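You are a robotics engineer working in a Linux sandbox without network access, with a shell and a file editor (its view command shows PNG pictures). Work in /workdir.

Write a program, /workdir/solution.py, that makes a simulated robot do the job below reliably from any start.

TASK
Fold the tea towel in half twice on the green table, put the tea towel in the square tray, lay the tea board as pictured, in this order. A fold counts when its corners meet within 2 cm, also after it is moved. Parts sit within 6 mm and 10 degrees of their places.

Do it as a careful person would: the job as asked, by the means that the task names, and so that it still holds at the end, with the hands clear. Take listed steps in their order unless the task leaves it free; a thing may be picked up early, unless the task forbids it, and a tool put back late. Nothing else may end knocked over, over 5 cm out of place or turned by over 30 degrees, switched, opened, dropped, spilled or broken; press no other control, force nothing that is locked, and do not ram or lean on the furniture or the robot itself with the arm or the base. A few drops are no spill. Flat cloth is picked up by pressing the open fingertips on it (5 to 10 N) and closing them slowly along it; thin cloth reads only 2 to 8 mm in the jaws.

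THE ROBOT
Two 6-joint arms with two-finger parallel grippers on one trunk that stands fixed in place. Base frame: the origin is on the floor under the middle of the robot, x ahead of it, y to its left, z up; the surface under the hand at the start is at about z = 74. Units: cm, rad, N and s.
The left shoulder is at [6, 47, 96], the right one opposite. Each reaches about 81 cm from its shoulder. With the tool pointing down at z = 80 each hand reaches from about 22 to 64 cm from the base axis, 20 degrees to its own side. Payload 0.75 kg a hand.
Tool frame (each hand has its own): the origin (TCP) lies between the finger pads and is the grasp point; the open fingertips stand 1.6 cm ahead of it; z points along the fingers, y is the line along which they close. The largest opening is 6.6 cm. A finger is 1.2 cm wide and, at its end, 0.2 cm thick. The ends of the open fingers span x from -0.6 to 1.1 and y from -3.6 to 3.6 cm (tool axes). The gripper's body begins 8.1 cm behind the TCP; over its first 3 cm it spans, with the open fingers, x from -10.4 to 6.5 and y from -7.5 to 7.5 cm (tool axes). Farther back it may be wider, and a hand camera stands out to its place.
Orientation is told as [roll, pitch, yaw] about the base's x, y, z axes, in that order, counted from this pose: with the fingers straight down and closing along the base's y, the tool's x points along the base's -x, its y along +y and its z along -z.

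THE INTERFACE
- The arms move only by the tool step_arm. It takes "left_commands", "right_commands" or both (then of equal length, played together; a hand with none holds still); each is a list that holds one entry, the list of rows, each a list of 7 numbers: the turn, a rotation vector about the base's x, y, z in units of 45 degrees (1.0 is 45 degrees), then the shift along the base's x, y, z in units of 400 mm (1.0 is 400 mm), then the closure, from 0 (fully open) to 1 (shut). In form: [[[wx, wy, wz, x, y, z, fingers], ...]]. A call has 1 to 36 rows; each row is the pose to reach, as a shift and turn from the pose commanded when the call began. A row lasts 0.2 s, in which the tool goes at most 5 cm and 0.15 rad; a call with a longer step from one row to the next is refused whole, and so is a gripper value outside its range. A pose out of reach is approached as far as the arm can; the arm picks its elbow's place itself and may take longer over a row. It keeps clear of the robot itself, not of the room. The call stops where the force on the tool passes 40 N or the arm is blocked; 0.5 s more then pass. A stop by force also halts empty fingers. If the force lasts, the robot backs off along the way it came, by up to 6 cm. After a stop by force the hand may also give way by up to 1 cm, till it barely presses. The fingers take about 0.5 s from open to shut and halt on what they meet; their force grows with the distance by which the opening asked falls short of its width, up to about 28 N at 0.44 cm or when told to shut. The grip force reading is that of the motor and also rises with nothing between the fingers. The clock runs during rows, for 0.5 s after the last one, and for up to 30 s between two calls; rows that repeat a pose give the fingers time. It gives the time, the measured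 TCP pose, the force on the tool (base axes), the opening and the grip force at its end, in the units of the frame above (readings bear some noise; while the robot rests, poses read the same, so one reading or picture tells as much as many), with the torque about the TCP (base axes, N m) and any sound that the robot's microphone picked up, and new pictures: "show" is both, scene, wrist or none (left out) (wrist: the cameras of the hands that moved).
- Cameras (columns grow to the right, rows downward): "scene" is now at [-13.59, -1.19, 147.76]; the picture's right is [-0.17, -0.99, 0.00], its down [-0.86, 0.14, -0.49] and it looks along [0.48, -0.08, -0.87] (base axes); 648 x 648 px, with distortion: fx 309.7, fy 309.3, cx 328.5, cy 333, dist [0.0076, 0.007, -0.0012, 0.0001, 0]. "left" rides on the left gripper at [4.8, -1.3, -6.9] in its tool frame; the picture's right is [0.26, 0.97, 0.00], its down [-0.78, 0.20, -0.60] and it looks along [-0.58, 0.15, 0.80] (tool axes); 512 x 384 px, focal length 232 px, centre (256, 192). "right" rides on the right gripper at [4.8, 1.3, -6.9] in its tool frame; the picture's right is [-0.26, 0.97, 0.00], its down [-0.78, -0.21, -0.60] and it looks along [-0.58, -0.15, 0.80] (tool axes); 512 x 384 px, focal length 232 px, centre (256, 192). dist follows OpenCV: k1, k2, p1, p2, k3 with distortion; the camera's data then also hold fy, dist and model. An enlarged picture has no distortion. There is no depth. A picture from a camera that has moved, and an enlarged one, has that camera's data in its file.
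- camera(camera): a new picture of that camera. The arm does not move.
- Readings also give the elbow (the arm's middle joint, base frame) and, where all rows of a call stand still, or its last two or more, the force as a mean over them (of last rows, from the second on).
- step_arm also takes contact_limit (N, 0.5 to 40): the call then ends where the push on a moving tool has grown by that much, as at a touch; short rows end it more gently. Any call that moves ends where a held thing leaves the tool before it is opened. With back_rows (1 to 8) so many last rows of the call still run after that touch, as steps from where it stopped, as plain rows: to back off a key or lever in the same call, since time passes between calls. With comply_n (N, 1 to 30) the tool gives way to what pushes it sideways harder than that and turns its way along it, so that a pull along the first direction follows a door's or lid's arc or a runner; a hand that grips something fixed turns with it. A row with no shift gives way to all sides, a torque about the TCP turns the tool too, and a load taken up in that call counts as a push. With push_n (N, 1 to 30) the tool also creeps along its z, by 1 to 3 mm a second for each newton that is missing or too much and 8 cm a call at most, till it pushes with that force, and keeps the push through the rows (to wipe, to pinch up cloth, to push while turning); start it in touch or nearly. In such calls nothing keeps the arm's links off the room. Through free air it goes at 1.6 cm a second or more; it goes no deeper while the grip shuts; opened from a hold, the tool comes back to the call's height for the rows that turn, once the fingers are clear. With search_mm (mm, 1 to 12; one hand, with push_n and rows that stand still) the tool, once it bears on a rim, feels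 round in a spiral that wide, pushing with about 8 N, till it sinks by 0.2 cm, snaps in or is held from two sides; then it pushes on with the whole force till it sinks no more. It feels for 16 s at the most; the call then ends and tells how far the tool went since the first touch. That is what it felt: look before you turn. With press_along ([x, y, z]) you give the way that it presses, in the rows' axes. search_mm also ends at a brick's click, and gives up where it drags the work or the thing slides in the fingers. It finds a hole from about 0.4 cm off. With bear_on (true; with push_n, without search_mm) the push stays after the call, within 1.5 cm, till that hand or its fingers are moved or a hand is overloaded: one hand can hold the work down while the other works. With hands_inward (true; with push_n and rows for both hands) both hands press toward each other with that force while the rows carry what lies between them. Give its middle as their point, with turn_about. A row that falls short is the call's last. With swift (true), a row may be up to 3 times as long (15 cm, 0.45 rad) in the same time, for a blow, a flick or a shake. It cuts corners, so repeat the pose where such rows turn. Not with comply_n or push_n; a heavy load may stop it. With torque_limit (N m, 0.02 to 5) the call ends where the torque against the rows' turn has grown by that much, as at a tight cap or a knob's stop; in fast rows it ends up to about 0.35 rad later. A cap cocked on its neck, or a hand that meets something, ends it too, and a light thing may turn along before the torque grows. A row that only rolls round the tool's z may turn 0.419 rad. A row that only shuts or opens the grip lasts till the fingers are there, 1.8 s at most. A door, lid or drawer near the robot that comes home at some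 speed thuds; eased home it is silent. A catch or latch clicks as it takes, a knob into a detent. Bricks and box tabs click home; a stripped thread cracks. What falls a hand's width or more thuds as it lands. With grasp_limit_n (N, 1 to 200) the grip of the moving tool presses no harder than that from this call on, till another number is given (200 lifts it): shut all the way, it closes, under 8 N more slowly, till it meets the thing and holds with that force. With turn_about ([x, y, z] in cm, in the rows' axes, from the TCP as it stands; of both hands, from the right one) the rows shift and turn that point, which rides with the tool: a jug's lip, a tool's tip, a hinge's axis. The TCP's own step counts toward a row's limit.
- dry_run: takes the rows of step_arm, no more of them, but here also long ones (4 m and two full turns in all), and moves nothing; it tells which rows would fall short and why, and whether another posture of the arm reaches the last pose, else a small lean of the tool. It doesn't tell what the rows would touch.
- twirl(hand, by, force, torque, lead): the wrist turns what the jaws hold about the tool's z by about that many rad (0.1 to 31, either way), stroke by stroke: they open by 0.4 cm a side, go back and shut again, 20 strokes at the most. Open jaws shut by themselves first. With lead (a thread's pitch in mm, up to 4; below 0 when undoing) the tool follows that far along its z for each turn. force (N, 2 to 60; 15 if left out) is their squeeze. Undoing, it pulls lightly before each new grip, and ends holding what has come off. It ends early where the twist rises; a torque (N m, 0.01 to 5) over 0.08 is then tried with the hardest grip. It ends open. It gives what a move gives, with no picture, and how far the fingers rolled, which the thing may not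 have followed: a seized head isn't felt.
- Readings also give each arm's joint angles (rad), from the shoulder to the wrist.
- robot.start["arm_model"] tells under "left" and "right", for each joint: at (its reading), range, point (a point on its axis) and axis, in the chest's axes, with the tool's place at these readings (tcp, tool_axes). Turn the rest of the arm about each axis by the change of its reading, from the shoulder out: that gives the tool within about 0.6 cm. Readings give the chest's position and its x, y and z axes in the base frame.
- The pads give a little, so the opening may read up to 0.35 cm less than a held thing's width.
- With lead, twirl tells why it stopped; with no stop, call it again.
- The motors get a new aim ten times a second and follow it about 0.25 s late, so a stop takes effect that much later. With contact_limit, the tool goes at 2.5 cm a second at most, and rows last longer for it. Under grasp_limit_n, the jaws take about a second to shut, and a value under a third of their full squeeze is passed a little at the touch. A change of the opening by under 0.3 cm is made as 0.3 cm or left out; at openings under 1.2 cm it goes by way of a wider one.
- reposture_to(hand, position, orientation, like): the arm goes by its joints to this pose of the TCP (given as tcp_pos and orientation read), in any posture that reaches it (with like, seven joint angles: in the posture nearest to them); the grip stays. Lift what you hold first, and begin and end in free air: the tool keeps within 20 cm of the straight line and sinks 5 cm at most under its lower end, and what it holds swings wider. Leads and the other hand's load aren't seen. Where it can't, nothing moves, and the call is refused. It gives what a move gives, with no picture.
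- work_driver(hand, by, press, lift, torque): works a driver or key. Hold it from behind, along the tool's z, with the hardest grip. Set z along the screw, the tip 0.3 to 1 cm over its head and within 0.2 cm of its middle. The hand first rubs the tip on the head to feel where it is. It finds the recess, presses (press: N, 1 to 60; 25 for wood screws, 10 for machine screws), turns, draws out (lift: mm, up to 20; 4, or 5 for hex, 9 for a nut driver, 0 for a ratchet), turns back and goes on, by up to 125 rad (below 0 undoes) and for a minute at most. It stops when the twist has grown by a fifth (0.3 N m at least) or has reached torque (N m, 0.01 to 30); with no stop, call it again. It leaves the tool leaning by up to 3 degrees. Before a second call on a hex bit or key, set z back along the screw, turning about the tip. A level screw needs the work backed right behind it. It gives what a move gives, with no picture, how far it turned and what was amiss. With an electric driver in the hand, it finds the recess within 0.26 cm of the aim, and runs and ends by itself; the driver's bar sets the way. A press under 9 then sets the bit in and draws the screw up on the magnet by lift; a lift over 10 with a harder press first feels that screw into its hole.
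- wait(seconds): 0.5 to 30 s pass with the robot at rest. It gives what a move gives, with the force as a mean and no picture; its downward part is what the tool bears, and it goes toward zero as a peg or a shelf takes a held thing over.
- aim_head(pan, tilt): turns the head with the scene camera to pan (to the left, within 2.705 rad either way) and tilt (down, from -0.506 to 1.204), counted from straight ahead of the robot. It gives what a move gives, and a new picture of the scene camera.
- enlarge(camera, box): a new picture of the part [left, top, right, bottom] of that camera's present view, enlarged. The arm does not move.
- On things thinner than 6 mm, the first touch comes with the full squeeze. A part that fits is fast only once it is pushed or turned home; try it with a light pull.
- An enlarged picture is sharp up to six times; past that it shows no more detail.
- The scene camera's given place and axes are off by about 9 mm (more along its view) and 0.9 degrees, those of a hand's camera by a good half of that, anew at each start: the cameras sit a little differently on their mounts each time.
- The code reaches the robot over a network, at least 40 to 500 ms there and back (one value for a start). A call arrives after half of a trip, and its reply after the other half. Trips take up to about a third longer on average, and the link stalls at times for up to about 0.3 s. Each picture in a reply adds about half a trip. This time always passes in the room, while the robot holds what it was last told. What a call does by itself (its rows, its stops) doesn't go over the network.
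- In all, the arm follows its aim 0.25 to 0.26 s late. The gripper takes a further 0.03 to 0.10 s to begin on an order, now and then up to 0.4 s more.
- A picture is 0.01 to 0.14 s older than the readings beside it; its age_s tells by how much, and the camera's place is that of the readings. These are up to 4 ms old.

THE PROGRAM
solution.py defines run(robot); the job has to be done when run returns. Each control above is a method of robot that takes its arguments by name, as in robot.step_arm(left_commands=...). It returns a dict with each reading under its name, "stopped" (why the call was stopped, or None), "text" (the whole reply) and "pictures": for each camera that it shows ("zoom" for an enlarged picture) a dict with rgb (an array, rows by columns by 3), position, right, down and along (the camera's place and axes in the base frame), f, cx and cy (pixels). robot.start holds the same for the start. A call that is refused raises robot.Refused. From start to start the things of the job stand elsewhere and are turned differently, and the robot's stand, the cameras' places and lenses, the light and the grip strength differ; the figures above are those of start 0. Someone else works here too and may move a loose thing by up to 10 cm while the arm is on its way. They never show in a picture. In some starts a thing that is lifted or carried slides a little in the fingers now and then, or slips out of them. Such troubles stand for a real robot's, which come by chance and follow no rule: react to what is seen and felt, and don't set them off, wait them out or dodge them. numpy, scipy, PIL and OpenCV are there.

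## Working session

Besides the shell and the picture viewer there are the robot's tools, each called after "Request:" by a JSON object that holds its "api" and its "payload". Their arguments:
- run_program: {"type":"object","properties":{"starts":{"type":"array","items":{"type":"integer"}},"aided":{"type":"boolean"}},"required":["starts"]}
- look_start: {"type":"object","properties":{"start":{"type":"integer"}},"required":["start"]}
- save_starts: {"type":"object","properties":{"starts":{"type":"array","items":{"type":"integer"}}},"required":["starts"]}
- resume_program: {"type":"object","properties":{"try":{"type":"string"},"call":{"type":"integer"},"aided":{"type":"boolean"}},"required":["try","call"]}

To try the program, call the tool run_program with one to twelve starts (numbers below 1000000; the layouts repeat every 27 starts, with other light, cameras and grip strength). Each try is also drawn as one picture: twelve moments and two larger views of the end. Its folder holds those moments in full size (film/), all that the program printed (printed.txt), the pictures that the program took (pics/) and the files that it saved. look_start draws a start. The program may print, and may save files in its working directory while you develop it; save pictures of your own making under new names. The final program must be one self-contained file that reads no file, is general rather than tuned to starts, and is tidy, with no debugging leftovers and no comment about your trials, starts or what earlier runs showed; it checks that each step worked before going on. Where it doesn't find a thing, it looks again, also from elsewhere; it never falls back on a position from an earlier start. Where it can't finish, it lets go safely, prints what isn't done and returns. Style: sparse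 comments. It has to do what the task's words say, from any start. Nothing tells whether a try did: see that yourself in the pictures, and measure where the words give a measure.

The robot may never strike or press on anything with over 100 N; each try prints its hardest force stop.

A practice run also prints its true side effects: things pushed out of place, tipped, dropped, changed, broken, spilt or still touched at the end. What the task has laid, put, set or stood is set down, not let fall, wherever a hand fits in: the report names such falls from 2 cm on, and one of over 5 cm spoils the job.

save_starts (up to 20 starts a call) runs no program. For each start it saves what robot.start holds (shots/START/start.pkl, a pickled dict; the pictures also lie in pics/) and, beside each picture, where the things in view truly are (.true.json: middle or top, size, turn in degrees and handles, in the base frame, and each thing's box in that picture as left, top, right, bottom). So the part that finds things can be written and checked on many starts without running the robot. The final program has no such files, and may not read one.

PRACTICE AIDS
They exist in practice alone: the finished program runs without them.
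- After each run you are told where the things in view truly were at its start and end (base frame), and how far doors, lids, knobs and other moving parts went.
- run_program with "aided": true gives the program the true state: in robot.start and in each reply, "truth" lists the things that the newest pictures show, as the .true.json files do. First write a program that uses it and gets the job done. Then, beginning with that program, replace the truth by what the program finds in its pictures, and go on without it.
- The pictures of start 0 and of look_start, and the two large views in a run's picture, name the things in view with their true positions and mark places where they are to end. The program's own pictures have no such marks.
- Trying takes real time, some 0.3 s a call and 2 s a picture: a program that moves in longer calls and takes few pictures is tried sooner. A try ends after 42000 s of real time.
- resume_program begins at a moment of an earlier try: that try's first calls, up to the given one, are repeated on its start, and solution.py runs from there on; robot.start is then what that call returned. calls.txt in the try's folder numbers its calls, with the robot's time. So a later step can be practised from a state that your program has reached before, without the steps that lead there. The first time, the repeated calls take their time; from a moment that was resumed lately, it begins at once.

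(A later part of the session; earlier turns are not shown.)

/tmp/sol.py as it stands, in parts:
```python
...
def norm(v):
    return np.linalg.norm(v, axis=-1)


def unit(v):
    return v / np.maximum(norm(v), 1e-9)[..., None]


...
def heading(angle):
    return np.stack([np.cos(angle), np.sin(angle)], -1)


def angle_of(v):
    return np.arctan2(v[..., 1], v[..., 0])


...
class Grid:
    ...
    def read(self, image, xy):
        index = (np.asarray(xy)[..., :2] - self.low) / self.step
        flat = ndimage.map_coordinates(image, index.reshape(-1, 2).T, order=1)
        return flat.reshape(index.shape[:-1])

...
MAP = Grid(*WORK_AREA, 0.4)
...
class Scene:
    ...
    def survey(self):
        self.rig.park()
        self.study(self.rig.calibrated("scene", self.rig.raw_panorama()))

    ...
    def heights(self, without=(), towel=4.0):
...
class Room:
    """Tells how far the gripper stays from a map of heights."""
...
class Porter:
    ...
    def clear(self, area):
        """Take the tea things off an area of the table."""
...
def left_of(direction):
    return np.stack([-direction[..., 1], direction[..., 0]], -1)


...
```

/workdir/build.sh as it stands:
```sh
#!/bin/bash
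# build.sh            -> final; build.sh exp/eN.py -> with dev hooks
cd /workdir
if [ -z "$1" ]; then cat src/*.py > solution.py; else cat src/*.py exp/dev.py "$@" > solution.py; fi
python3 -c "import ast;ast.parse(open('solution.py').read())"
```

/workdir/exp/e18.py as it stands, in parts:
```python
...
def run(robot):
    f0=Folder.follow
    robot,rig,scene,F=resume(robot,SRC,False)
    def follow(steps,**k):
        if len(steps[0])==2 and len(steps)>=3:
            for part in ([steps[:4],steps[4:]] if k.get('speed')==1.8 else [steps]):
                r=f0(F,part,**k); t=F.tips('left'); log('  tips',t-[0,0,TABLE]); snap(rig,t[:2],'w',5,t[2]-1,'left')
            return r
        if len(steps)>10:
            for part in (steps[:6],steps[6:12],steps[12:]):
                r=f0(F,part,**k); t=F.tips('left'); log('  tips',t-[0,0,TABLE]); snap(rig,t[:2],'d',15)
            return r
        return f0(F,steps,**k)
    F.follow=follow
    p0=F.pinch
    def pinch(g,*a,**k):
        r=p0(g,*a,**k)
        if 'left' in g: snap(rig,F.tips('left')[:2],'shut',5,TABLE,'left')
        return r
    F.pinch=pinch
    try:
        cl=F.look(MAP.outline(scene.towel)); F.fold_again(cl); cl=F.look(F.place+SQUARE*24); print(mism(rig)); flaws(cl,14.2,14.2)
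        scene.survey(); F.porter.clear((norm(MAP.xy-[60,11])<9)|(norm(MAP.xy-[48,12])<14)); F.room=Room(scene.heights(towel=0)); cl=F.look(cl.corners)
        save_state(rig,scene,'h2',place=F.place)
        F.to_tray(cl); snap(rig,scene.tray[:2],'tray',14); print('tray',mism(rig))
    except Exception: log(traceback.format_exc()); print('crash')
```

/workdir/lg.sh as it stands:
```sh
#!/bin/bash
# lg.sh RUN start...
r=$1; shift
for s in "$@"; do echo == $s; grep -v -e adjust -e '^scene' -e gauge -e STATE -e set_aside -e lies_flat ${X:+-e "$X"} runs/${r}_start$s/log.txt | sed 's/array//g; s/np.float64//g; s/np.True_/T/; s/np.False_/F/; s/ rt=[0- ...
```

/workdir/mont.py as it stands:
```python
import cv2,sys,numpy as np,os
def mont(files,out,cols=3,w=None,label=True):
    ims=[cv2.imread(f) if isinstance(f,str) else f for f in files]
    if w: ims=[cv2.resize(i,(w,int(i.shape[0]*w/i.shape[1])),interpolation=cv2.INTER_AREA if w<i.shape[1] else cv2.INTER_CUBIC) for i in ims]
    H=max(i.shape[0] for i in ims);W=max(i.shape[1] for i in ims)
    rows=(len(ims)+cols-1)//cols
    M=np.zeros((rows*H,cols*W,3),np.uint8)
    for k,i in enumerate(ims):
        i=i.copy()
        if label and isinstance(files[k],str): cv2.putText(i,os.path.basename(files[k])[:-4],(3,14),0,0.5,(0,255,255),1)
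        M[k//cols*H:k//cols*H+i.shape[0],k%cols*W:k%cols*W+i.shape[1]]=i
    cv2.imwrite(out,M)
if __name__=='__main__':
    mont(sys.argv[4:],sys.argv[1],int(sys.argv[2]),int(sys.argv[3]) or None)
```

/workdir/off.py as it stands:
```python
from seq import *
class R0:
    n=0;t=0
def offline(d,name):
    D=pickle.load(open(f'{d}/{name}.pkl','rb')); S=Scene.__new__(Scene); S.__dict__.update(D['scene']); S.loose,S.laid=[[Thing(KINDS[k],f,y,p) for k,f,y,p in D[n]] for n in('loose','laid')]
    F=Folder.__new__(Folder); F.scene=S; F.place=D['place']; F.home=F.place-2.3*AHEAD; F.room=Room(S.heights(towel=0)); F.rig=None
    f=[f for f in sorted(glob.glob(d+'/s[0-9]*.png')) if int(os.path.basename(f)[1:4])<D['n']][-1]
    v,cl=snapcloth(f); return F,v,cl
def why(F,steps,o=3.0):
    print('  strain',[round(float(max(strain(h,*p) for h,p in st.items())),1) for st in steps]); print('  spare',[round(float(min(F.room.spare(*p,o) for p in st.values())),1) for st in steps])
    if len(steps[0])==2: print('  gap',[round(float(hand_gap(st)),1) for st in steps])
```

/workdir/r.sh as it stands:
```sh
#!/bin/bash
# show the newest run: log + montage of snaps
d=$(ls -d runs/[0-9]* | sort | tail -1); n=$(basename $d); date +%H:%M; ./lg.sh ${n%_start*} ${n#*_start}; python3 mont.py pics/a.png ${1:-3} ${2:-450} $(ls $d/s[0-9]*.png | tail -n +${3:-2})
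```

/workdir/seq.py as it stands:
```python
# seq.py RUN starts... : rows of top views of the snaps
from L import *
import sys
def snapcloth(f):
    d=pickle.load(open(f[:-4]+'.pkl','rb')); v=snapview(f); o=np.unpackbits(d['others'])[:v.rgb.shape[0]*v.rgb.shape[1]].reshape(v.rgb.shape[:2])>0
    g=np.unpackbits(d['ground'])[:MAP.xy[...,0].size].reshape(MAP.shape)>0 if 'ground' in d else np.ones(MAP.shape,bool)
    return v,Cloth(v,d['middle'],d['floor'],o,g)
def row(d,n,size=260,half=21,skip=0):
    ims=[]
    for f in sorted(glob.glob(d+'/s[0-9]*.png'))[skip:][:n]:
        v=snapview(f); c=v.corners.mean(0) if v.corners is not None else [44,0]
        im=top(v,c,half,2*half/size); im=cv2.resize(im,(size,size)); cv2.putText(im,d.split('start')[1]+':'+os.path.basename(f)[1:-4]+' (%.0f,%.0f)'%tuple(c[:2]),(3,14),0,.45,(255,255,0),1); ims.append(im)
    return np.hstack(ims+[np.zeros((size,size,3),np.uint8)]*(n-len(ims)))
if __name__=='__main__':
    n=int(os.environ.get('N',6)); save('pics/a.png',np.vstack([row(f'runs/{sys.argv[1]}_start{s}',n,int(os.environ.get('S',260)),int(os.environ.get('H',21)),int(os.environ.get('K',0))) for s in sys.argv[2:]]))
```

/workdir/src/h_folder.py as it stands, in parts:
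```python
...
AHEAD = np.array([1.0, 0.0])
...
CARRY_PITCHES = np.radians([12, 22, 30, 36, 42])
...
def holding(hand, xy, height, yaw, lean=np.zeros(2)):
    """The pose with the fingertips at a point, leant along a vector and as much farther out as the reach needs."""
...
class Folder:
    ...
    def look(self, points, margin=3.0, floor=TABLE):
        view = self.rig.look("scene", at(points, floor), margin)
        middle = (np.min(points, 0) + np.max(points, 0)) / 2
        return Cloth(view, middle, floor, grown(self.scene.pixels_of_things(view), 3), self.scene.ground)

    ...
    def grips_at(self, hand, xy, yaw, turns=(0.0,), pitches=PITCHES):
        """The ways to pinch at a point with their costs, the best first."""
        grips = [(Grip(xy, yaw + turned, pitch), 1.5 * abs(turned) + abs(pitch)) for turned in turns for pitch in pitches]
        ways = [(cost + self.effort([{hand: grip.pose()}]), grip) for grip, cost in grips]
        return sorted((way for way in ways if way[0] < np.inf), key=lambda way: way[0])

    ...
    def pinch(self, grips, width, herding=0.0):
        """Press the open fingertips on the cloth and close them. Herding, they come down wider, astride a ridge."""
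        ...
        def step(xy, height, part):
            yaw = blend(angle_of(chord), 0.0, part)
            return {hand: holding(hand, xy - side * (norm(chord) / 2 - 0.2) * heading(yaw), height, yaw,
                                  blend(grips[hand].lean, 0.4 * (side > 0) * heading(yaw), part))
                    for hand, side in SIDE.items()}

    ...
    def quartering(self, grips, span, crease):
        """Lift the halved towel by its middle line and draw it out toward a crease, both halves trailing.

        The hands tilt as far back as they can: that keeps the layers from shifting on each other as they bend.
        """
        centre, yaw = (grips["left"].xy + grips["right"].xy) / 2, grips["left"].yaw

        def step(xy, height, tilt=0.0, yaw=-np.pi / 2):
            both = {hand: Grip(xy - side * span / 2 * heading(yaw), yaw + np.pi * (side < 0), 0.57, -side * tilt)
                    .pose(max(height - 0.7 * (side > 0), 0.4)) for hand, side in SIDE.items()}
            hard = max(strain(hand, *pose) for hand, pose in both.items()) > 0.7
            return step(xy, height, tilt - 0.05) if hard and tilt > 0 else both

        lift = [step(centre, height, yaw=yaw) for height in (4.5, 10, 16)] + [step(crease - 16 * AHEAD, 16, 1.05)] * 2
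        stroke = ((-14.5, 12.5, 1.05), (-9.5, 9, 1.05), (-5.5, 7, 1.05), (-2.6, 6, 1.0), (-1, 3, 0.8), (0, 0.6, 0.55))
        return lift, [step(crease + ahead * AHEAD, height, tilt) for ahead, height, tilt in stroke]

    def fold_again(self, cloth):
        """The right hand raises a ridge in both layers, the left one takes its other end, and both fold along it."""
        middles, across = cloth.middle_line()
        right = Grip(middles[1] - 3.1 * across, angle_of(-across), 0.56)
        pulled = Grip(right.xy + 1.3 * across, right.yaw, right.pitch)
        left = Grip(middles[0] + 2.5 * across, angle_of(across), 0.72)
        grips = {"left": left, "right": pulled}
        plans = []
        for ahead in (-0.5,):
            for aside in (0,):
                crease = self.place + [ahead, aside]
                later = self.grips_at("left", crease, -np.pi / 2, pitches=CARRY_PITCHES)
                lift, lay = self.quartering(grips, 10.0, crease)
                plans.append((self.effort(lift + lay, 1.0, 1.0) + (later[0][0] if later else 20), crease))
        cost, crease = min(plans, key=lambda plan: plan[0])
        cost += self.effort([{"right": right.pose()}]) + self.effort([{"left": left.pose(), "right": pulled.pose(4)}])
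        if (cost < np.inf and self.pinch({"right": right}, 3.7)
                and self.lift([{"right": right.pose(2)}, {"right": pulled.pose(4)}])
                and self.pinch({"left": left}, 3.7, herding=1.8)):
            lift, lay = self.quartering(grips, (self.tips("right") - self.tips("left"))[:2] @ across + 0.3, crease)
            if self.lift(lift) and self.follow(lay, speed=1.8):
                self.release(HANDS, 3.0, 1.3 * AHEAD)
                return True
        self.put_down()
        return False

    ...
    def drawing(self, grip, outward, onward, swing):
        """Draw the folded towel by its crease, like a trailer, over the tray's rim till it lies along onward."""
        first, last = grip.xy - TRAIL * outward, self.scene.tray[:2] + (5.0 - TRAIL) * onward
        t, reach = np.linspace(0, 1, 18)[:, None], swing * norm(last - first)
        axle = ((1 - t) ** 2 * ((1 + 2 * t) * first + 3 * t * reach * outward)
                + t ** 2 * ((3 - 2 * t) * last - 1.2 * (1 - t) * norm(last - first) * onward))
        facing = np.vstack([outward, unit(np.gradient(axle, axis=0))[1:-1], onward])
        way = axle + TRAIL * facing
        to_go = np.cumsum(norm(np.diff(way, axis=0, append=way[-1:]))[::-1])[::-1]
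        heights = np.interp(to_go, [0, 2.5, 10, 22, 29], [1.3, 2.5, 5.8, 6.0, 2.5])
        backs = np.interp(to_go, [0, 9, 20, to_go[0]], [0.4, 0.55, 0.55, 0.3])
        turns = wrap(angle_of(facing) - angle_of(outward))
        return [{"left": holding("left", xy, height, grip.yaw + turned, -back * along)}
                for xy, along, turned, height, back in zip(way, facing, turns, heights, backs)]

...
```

View /workdir/pics/a.png

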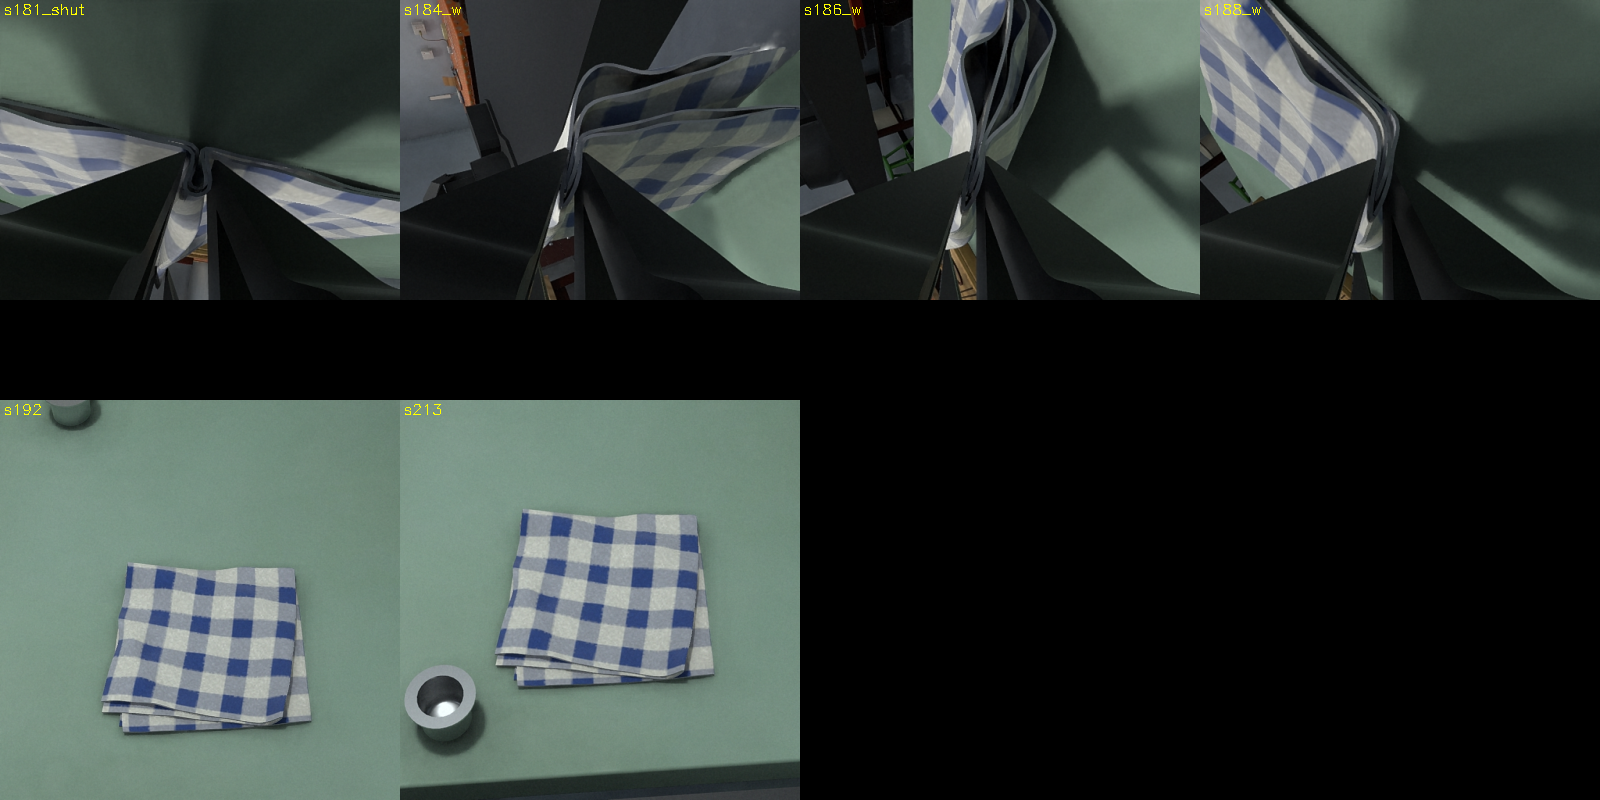

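```bash
cd /workdir && python3 - <<'E'
s=open('src/h_folder.py').read()
s=s.replace('''[step(crease - 16 * AHEAD, 16, 1.05)] * 2
        stroke = ((-14.5, 12.5, 1.05), (-9.5, 9, 1.05), (-5.5, 7, 1.05), (-2.6, 6, 1.0), (-1, 3, 0.8), (0, 0.6, 0.55))''','''[step(crease - 15 * AHEAD, 16)] * 3
        stroke = ((-14.5, 13, 0), (-11, 10, 0.35), (-7.5, 8, 0.7), (-3.5, 6.8, 1.0), (-1.2, 4.3, 0.8), (0, 2, 0.55))''')
s=s.replace("max(height - 0.7 * (side > 0), 0.4)","height - 1.5 * (side > 0)").replace("for height in (4.5, 10, 16)] + [step(crease","for height in (5, 10, 16)] + [step(crease")
s=s.replace('self.pinch({"left": left}, 3.7, herding=1.8)','self.pinch({"left": left}, 4.9)')
open('src/h_folder.py','w').write(s)
E
./build.sh; cat > t.py <<'E'
from off import *
F,v,cl=offline('runs/053_start14','h2')
near_left, near_right, far_right, far_left = cl.corners
outward = left_of(unit(near_right - near_left))
middle = (near_left + near_right + far_right + far_left) / 4
xy = middle + (((near_left + near_right) / 2 - middle) @ outward + 13.0) * outward
print(xy,outward,[(t.kind.name,t.foot[:2]) for t in F.scene.loose])
w=F.grips_at("left", xy, angle_of(-left_of(outward)), pitches=CARRY_PITCHES); print(w)
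st=F.drawing(w[0][1],outward,heading(1.4),.3); why(F,st,1.0)
E
python3 t.py
```

```text
[43.06 -0.67] [ 1.   -0.02] [('pot', array([ 72.04, -35.24])), ('cup stand', array([31.96, 32.12])), ('cup stand', array([36.04, 23.64])), ('infuser', array([27.96, 11.  ])), ('cup stand', array([28.28, 20.92])), ('cup', array([40.76, 32.96])), ('cup', array([33.56, 41.6 ])), ('cup', array([41.28, 40.36])), ('lid', array([ 63.  , -40.96]))]
[(np.float64(0.3839724354387525), Grip(xy=array([43.06, -0.67]), yaw=np.float64(-1.5905440160322208), pitch=np.float64(0.3839724354387525), tilt=0.0)), (np.float64(0.5235987755982988), Grip(xy=array([43.06, -0.67]), yaw=np.float64(-1.5905440160322208), pitch=np.float64(0.5235987755982988), tilt=0.0)), (np.float64(0.6283185307179586), Grip(xy=array([43.06, -0.67]), yaw=np.float64(-1.5905440160322208), pitch=np.float64(0.6283185307179586), tilt=0.0)), (np.float64(0.6507495305556426), Grip(xy=array([43.06, -0.67]), yaw=np.float64(-1.5905440160322208), pitch=np.float64(0.20943951023931956), tilt=0.0)), (np.float64(0.7434807418203), Grip(xy=array([43.06, -0.67]), yaw=np.float64(-1.5905440160322208), pitch=np.float64(0.7330382858376184), tilt=0.0))]
  strain [0.5, 0.5, 0.5, 0.5, 0.6, 0.5, 0.6, 0.6, 0.6, 0.6, 0.5, 0.4, 0.3, 0.2, 0.0, 0.0, 0.0, 0.0]
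  spare [15.3, 16.3, 14.3, 11.9, 9.1, 6.7, 4.7, 2.7, 1.5, 0.3, -0.9, 0.2, 1.1, 2.9, 4.7, 4.0, 2.7, 2.4]
```

```bash
cd /workdir && python3 - <<'E'
s=open('src/h_folder.py').read()
s=s.replace('''holding("left", xy, height, grip.yaw + turned, -back * along)}''','''holding("left", xy, height, grip.yaw + turned, 0.25 * heading(grip.yaw + turned) - back * along)}''')
open('src/h_folder.py','w').write(s)
s=open('exp/e18.py').read()
s=s.replace("scene.survey(); F.porter.clear((norm(MAP.xy-[60,11])<9)|(norm(MAP.xy-[48,12])<14)); F.room=Room(scene.heights(towel=0)); cl=F.look(cl.corners)\n        ","")
open('exp/e18.py','w').write(s)
E
./build.sh; python3 t.py | tail -2;  ./build.sh exp/t3.py exp/e18.py
```

```text
  strain [0.5, 0.5, 0.5, 0.5, 0.5, 0.3, 0.1, 0.0, 0.0, 0.0, 0.0, 0.0, 0.0, 0.0, 0.0, 0.0, 0.0, 0.0]
  spare [15.1, 15.5, 13.5, 11.1, 8.3, 6.7, 5.5, 4.7, 3.9, 3.1, 2.9, 3.9, 5.2, 6.2, 7.6, 6.6, 4.4, 2.3]
```

Request:
{"api": "resume_program", "payload": {"try": "032_start14", "call": 166, "aided": true}}

```text
start 14: the program ran to its end; ended at 394 s after 43 calls; force stops 0; side effects: none; picture: runs/054_start14/film.png
truly, at the start (base frame, cm): tea towel middle [50.2, -4.2, 75.9], its own corners [[45.4, 4.7, 74.1], [46.4, -7.1, 74.1], [57.8, -11.8, 74.1], [59.2, 6.2, 74.1]], 34% lying open; green table top [58.8, 25.0, 74.0], turned 90.0 degrees; basket top [56.6, 32.5, 74.5], turned -88.0 degrees; bamboo tea board middle [43.8, -33.5, 75.1], turned -90.0 degrees; cup stand middle [32.3, 32.2, 74.6], turned -50.0 degrees; celadon cup middle [33.9, 41.7, 76.0], turned 36.0 degrees; cup stand middle [35.4, 7.7, 74.6], turned -57.0 degrees; celadon cup middle [41.1, 33.1, 76.0], turned -87.0 degrees; cup stand middle [28.7, 20.9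, 74.6], turned -93.0 degrees; celadon cup middle [50.2, 12.7, 76.0], turned 129.0 degrees; small clay pot middle [72.6, -35.0, 76.8], turned 148.0 degrees; steel infuser middle [64.6, 11.3, 75.8], turned 162.0 degrees; clay lid middle [51.5, -14.4, 75.5], turned 83.0 degrees; square tray middle [56.6, 32.5, 75.5], turned -88.0 degrees; thumb nut middle [35.8, 48.0, 74.5], turned -90.0 degrees; circuit board middle [43.8, 50.5, 75.0], turned -90.0 degrees
truly, at the end (base frame, cm): tea towel middle [57.4, 33.4, 75.0], its own corners [[49.2, 28.0, 74.9], [50.0, 27.8, 74.8], [49.9, 27.3, 74.6], [49.0, 30.2, 75.1]], 27% lying open; green table top [58.8, 25.0, 74.0], turned 90.0 degrees; basket top [56.6, 32.5, 74.5], turned -88.0 degrees; bamboo tea board middle [43.8, -33.5, 75.1], turned -90.0 degrees; cup stand middle [32.3, 32.2, 74.6], turned -50.0 degrees; celadon cup middle [33.9, 41.7, 76.0], turned 36.0 degrees; cup stand middle [36.4, 23.7, 74.6], turned -47.0 degrees; celadon cup middle [41.1, 33.1, 76.0], turned -87.0 degrees; cup stand middle [28.7, 20.9, 74.6], turned -93.0 degrees; celadon cup middle [41.6, 40.5, 76.0], turned 129.0 degrees; small clay pot middle [72.6, -35.0, 76.8], turned 148.0 degrees; steel infuser middle [64.6, 11.3, 75.8], turned 162.0 degrees; clay lid middle [63.5, -40.7, 75.5], turned 54.0 degrees; thumb nut middle [30.8, 48.0, 74.5], turned -90.0 degrees; thumb nut middle [35.8, 48.0, 74.5], turned -90.0 degrees; thumb nut middle [30.8, 53.0, 74.5], turned -90.0 degrees
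[0.6, 0.8, 0.9, 1.0, 1.2, 1.3]
tray [0.5, 0.8, 1.0, 2.2, 2.6, 3.1]
```

```bash
cd /workdir && ./r.sh 4 400 2
```

```text
08:45
== 14
#167 t=309.9 SNAP [[26.4, 6.2, 0.1], [55.0, 6.0, 0.1], [55.0, 6.4, 0.2], [26.5, 6.3, 0.2]] top 75.0
#172 t=325.7 pinch True [('right', ([40.96, -4.39]), 90, 32, 'tip-aim', ([ 0.31, -0.01, 0.43]), 0.56)]
#179 t=343.9 pinch True [('left', ([40.94, 4.21]), -90, 41, 'tip-aim', ([ 0.34, -0.18, 0.43]), 0.74)]
#180 t=343.9 SNAP shut [[29.9, 5.3, 74.1], [52.5, 4.5, 74.1], [52.3, 4.8, 74.1], [30.3, 5.4, 74.2]] open 0.4 top 79.4 jaws [0.74, 0.34]
 tips [27.75 5.36 14.37]
#183 t=349.3 SNAP w [[27.4, 5.8, 76.5], [28.8, 5.6, 76.7], [29.3, 6.0, 77.1], [27.1, 5.4, 77.0]] open 0.07 top 91.1 jaws [0.41, 0.34]
 tips [39.21 5.04 6.04]
#185 t=352.2 SNAP w [[29.0, 6.1, 74.1], [30.6, 5.3, 74.4], [31.0, 6.3, 74.1], [29.5, 6.1, 74.4]] open 0.21 top 82.3 jaws [0.41, 0.32]
 tips [42.62 4.94 1.25]
#187 t=354.0 SNAP w [[30.8, 6.8, 74.1], [31.4, 5.7, 74.2], [31.9, 6.6, 74.1], [31.3, 6.7, 74.4]] open 0.24 top 77.6 jaws [0.41, 0.32]
#167-190 t=361.1 fold_again -> True
#191 t=361.1 SNAP [[30.6, 6.8, 0.1], [31.3, 5.7, 0.1], [31.8, 6.5, 0.1], [31.1, 6.6, 0.4]] top 76.1
 flaws (([ 0.38, 1.28, -0.06, 1.16]), (0.5014758514739466), (0.7692262157009776)) corners [[31.0, 6.7], [29.6, -7.8], [45.1, -8.2], [46.3, 5.9]]
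#197 t=377.6 pinch True [('left', ([43.28, -1.34]), -95, 22, 'tip-aim', ([-0.14, -0.1 , 0.33]), 0.76)]
#198 t=377.6 SNAP shut [[32.8, 7.0, 74.1], [33.3, 5.9, 74.1], [33.9, 6.7, 74.1], [34.1, 6.8, 74.6]] open 0.24 top 77.1 jaws [0.76, 6.61]
 tips [51. 10.3 2.62]
#201 t=382.5 SNAP d [[38.0, 8.3, 74.4], [38.7, 7.7, 74.2], [38.6, 8.7, 74.1], [39.2, 9.6, 74.6]] open 0.24 top 79.3 jaws [0.31, 6.61]
 tips [55.85 24.42 5.99]
#203 t=385.7 SNAP d [[45.2, 17.9, 74.8], [46.1, 17.8, 74.3], [45.7, 18.0, 74.1], [45.6, 19.4, 76.2]] open 0.22 top 82.5 jaws [0.31, 6.61]
 tips [57.7 37.63 1.7 ]
#205 t=388.5 SNAP d [[48.5, 28.1, 74.9], [49.3, 27.8, 74.8], [49.2, 27.4, 74.6], [48.4, 30.3, 75.0]] open 0.25 top 78.4 jaws [0.31, 6.61]
#192-208 t=393.9 to_tray -> True
#209 t=393.9 SNAP tray [[48.5, 28.0, 74.9], [49.3, 27.8, 74.8], [49.2, 27.3, 74.6], [48.3, 30.2, 75.1]] open 0.27 top 77.1 jaws [6.55, 6.61]
```

View /workdir/pics/a.png

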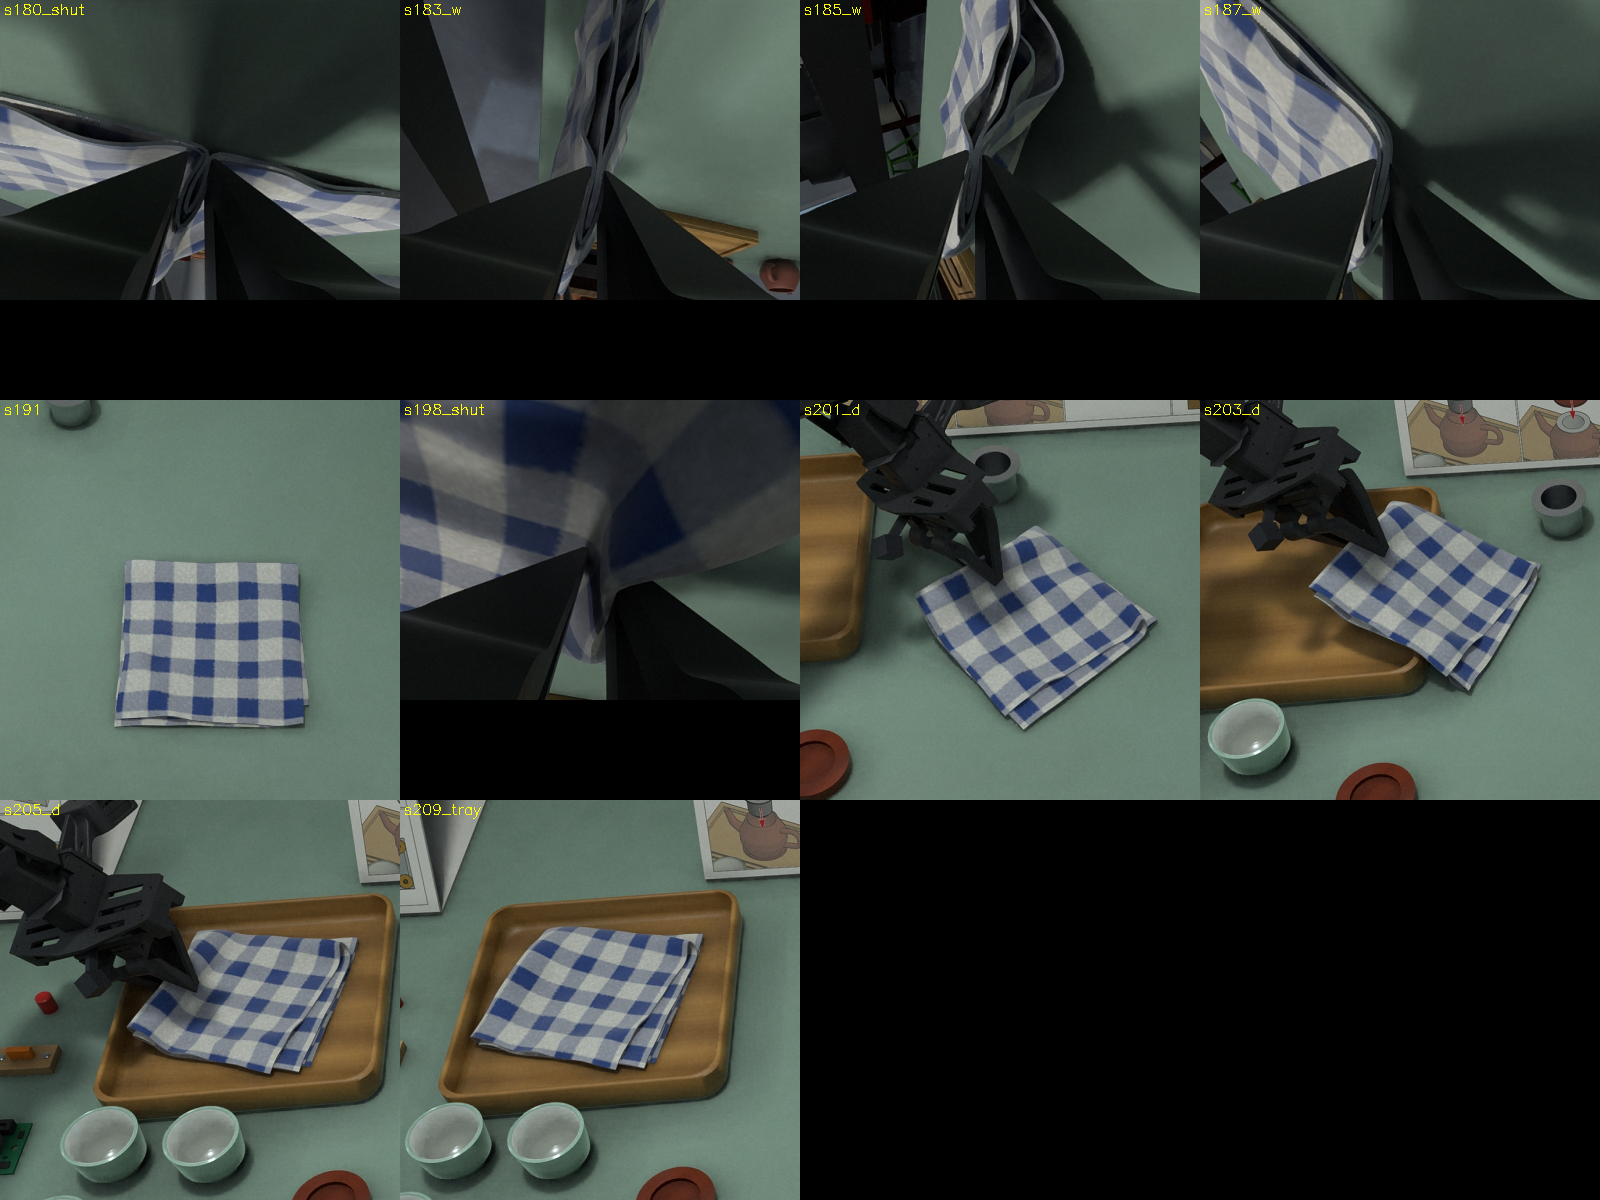

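```bash
cd /workdir; python3 - <<'E'
s=open('src/h_folder.py').read()
s=s.replace("backs = np.interp(to_go, [0, 9, 20, to_go[0]], [0.4, 0.55, 0.55, 0.3])","tilts = np.interp(to_go, [0, 4, 24, to_go[0]], [0.1, 0.4, 0.4, 0.0])")
s=s.replace("0.25 * heading(grip.yaw + turned) - back * along)}","grip.pitch * heading(grip.yaw + turned) + tilt * along)}").replace("height, back in zip(way, facing, turns, heights, backs)","height, tilt in zip(way, facing, turns, heights, tilts)")
open('src/h_folder.py','w').write(s)
E
./build.sh; python3 t.py | tail -2;  ./build.sh exp/t3.py exp/e18.py
```

```text
  strain [0.0, 0.0, 0.0, 0.0, 0.0, 0.0, 0.0, 0.0, 0.0, 0.0, 0.0, 0.0, 0.0, 0.0, 0.0, 0.0, 0.0, 0.0]
  spare [15.1, 15.7, 16.0, 16.5, 14.6, 12.6, 11.4, 14.7, 13.5, 12.3, 11.5, 10.3, 9.5, 8.7, 8.6, 8.6, 6.6, 3.7]
```

Request:
{"api": "resume_program", "payload": {"try": "032_start14", "call": 166, "aided": true}}

```text
start 14: the program ran to its end; ended at 389 s after 43 calls; force stops 0; side effects: none; picture: runs/055_start14/film.png
truly, at the start (base frame, cm): tea towel middle [50.2, -4.2, 75.9], its own corners [[45.4, 4.7, 74.1], [46.4, -7.1, 74.1], [57.8, -11.8, 74.1], [59.2, 6.2, 74.1]], 34% lying open; green table top [58.8, 25.0, 74.0], turned 90.0 degrees; basket top [56.6, 32.5, 74.5], turned -88.0 degrees; bamboo tea board middle [43.8, -33.5, 75.1], turned -90.0 degrees; cup stand middle [32.3, 32.2, 74.6], turned -50.0 degrees; celadon cup middle [33.9, 41.7, 76.0], turned 36.0 degrees; cup stand middle [35.4, 7.7, 74.6], turned -57.0 degrees; celadon cup middle [41.1, 33.1, 76.0], turned -87.0 degrees; cup stand middle [28.7, 20.9, 74.6], turned -93.0 degrees; celadon cup middle [50.2, 12.7, 76.0], turned 129.0 degrees; small clay pot middle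 [72.6, -35.0, 76.8], turned 148.0 degrees; steel infuser middle [64.6, 11.3, 75.8], turned 162.0 degrees; clay lid middle [51.5, -14.4, 75.5], turned 83.0 degrees; square tray middle [56.6, 32.5, 75.5], turned -88.0 degrees; thumb nut middle [35.8, 48.0, 74.5], turned -90.0 degrees; circuit board middle [43.8, 50.5, 75.0], turned -90.0 degrees
truly, at the end (base frame, cm): tea towel middle [57.7, 33.7, 75.0], its own corners [[50.1, 27.3, 75.1], [50.6, 27.6, 74.9], [50.5, 27.6, 74.6], [49.4, 29.6, 74.8]], 26% lying open; green table top [58.8, 25.0, 74.0], turned 90.0 degrees; basket top [56.6, 32.5, 74.5], turned -88.0 degrees; bamboo tea board middle [43.8, -33.5, 75.1], turned -90.0 degrees; cup stand middle [32.3, 32.2, 74.6], turned -50.0 degrees; celadon cup middle [33.9, 41.7, 76.0], turned 36.0 degrees; cup stand middle [36.4, 23.7, 74.6], turned -47.0 degrees; celadon cup middle [41.1, 33.1, 76.0], turned -87.0 degrees; cup stand middle [28.7, 20.9, 74.6], turned -93.0 degrees; celadon cup middle [41.6, 40.5, 76.0], turned 129.0 degrees; small clay pot middle [72.6, -35.0, 76.8], turned 148.0 degrees; steel infuser middle [64.6, 11.3, 75.8], turned 162.0 degrees; clay lid middle [63.5, -40.7, 75.5], turned 54.0 degrees; thumb nut middle [30.8, 48.0, 74.5], turned -90.0 degrees; thumb nut middle [35.8, 48.0, 74.5], turned -90.0 degrees; thumb nut middle [30.8, 53.0, 74.5], turned -90.0 degrees
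[0.9, 1.0, 1.2, 1.5, 1.8, 1.9]
tray [0.3, 0.6, 0.7, 2.3, 2.3, 2.4]
```

```bash
cd /workdir && ./r.sh 4 400 2
```

```text
08:55
== 14
#167 t=309.9 SNAP [[26.4, 6.2, 0.1], [55.0, 6.0, 0.1], [55.0, 6.4, 0.2], [26.5, 6.3, 0.2]] top 75.0
#172 t=326.1 pinch True [('right', ([40.96, -4.39]), 90, 32, 'tip-aim', ([0.35, 0.1 , 0.43]), 0.52)]
#179 t=343.5 pinch True [('left', ([40.94, 4.21]), -90, 41, 'tip-aim', ([ 0.03, -0.14, 0.43]), 0.79)]
#180 t=343.5 SNAP shut [[30.3, 5.5, 74.1], [52.2, 4.5, 74.1], [52.1, 4.9, 74.2], [30.7, 5.6, 74.2]] open 0.4 top 79.3 jaws [0.79, 0.52]
 tips [27.74 5.42 14.31]
#183 t=348.8 SNAP w [[27.3, 5.7, 76.5], [29.1, 5.7, 76.9], [29.8, 6.1, 77.4], [26.3, 6.3, 78.4]] open 0.08 top 91.4 jaws [0.4, 0.52]
 tips [39.21 5.1 6.11]
#185 t=351.8 SNAP w [[29.5, 6.5, 74.1], [31.1, 6.2, 74.2], [32.2, 6.8, 74.1], [31.4, 7.3, 74.4]] open 0.21 top 82.2 jaws [0.38, 0.49]
 tips [42.67 5.05 1.18]
#187 t=353.4 SNAP w [[30.8, 6.9, 74.6], [31.6, 6.3, 74.4], [32.6, 6.9, 74.1], [32.8, 7.5, 74.6]] open 0.24 top 77.7 jaws [0.4, 0.49]
#167-190 t=360.5 fold_again -> True
#191 t=360.5 SNAP [[30.7, 6.9, 0.6], [31.5, 6.3, 0.4], [32.5, 6.8, 0.1], [32.4, 7.5, 0.7]] top 76.0
 flaws (([ 1.05, 1.15, -0.19, 1.61]), (1.1677062403242513), (1.3897936429475952)) corners [[31.4, 7.7], [29.6, -7.4], [44.9, -8.4], [47.0, 5.5]]
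#197 t=372.1 pinch True [('left', ([43.42, -1.24]), -97, 22, 'tip-aim', ([-0.02, -0.13, 0.34]), 0.31)]
#198 t=372.1 SNAP shut [[32.9, 7.0, 74.7], [33.5, 6.4, 74.4], [34.4, 6.8, 74.1], [35.5, 7.4, 74.4]] open 0.24 top 77.1 jaws [0.31, 6.37]
 tips [51.1 10.39 3.01]
#201 t=376.8 SNAP d [[39.1, 7.0, 74.7], [39.9, 7.2, 74.4], [40.0, 8.2, 74.1], [40.1, 9.4, 74.2]] open 0.22 top 79.6 jaws [0.31, 6.37]
 tips [55.9 24.45 5.8 ]
#203 t=380.0 SNAP d [[47.4, 16.4, 74.1], [47.9, 16.9, 74.2], [47.7, 17.6, 74.1], [47.0, 18.7, 75.1]] open 0.2 top 82.3 jaws [0.31, 6.37]
 tips [57.46 37.76 1.41]
#205 t=383.1 SNAP d [[49.4, 27.4, 75.1], [49.9, 27.7, 74.9], [49.8, 27.7, 74.6], [48.8, 29.7, 74.7]] open 0.24 top 78.1 jaws [0.31, 6.37]
#192-208 t=388.5 to_tray -> True
#209 t=388.5 SNAP tray [[49.4, 27.3, 75.1], [49.9, 27.6, 74.9], [49.8, 27.6, 74.6], [48.7, 29.6, 74.8]] open 0.26 top 77.1 jaws [6.61, 6.37]
```

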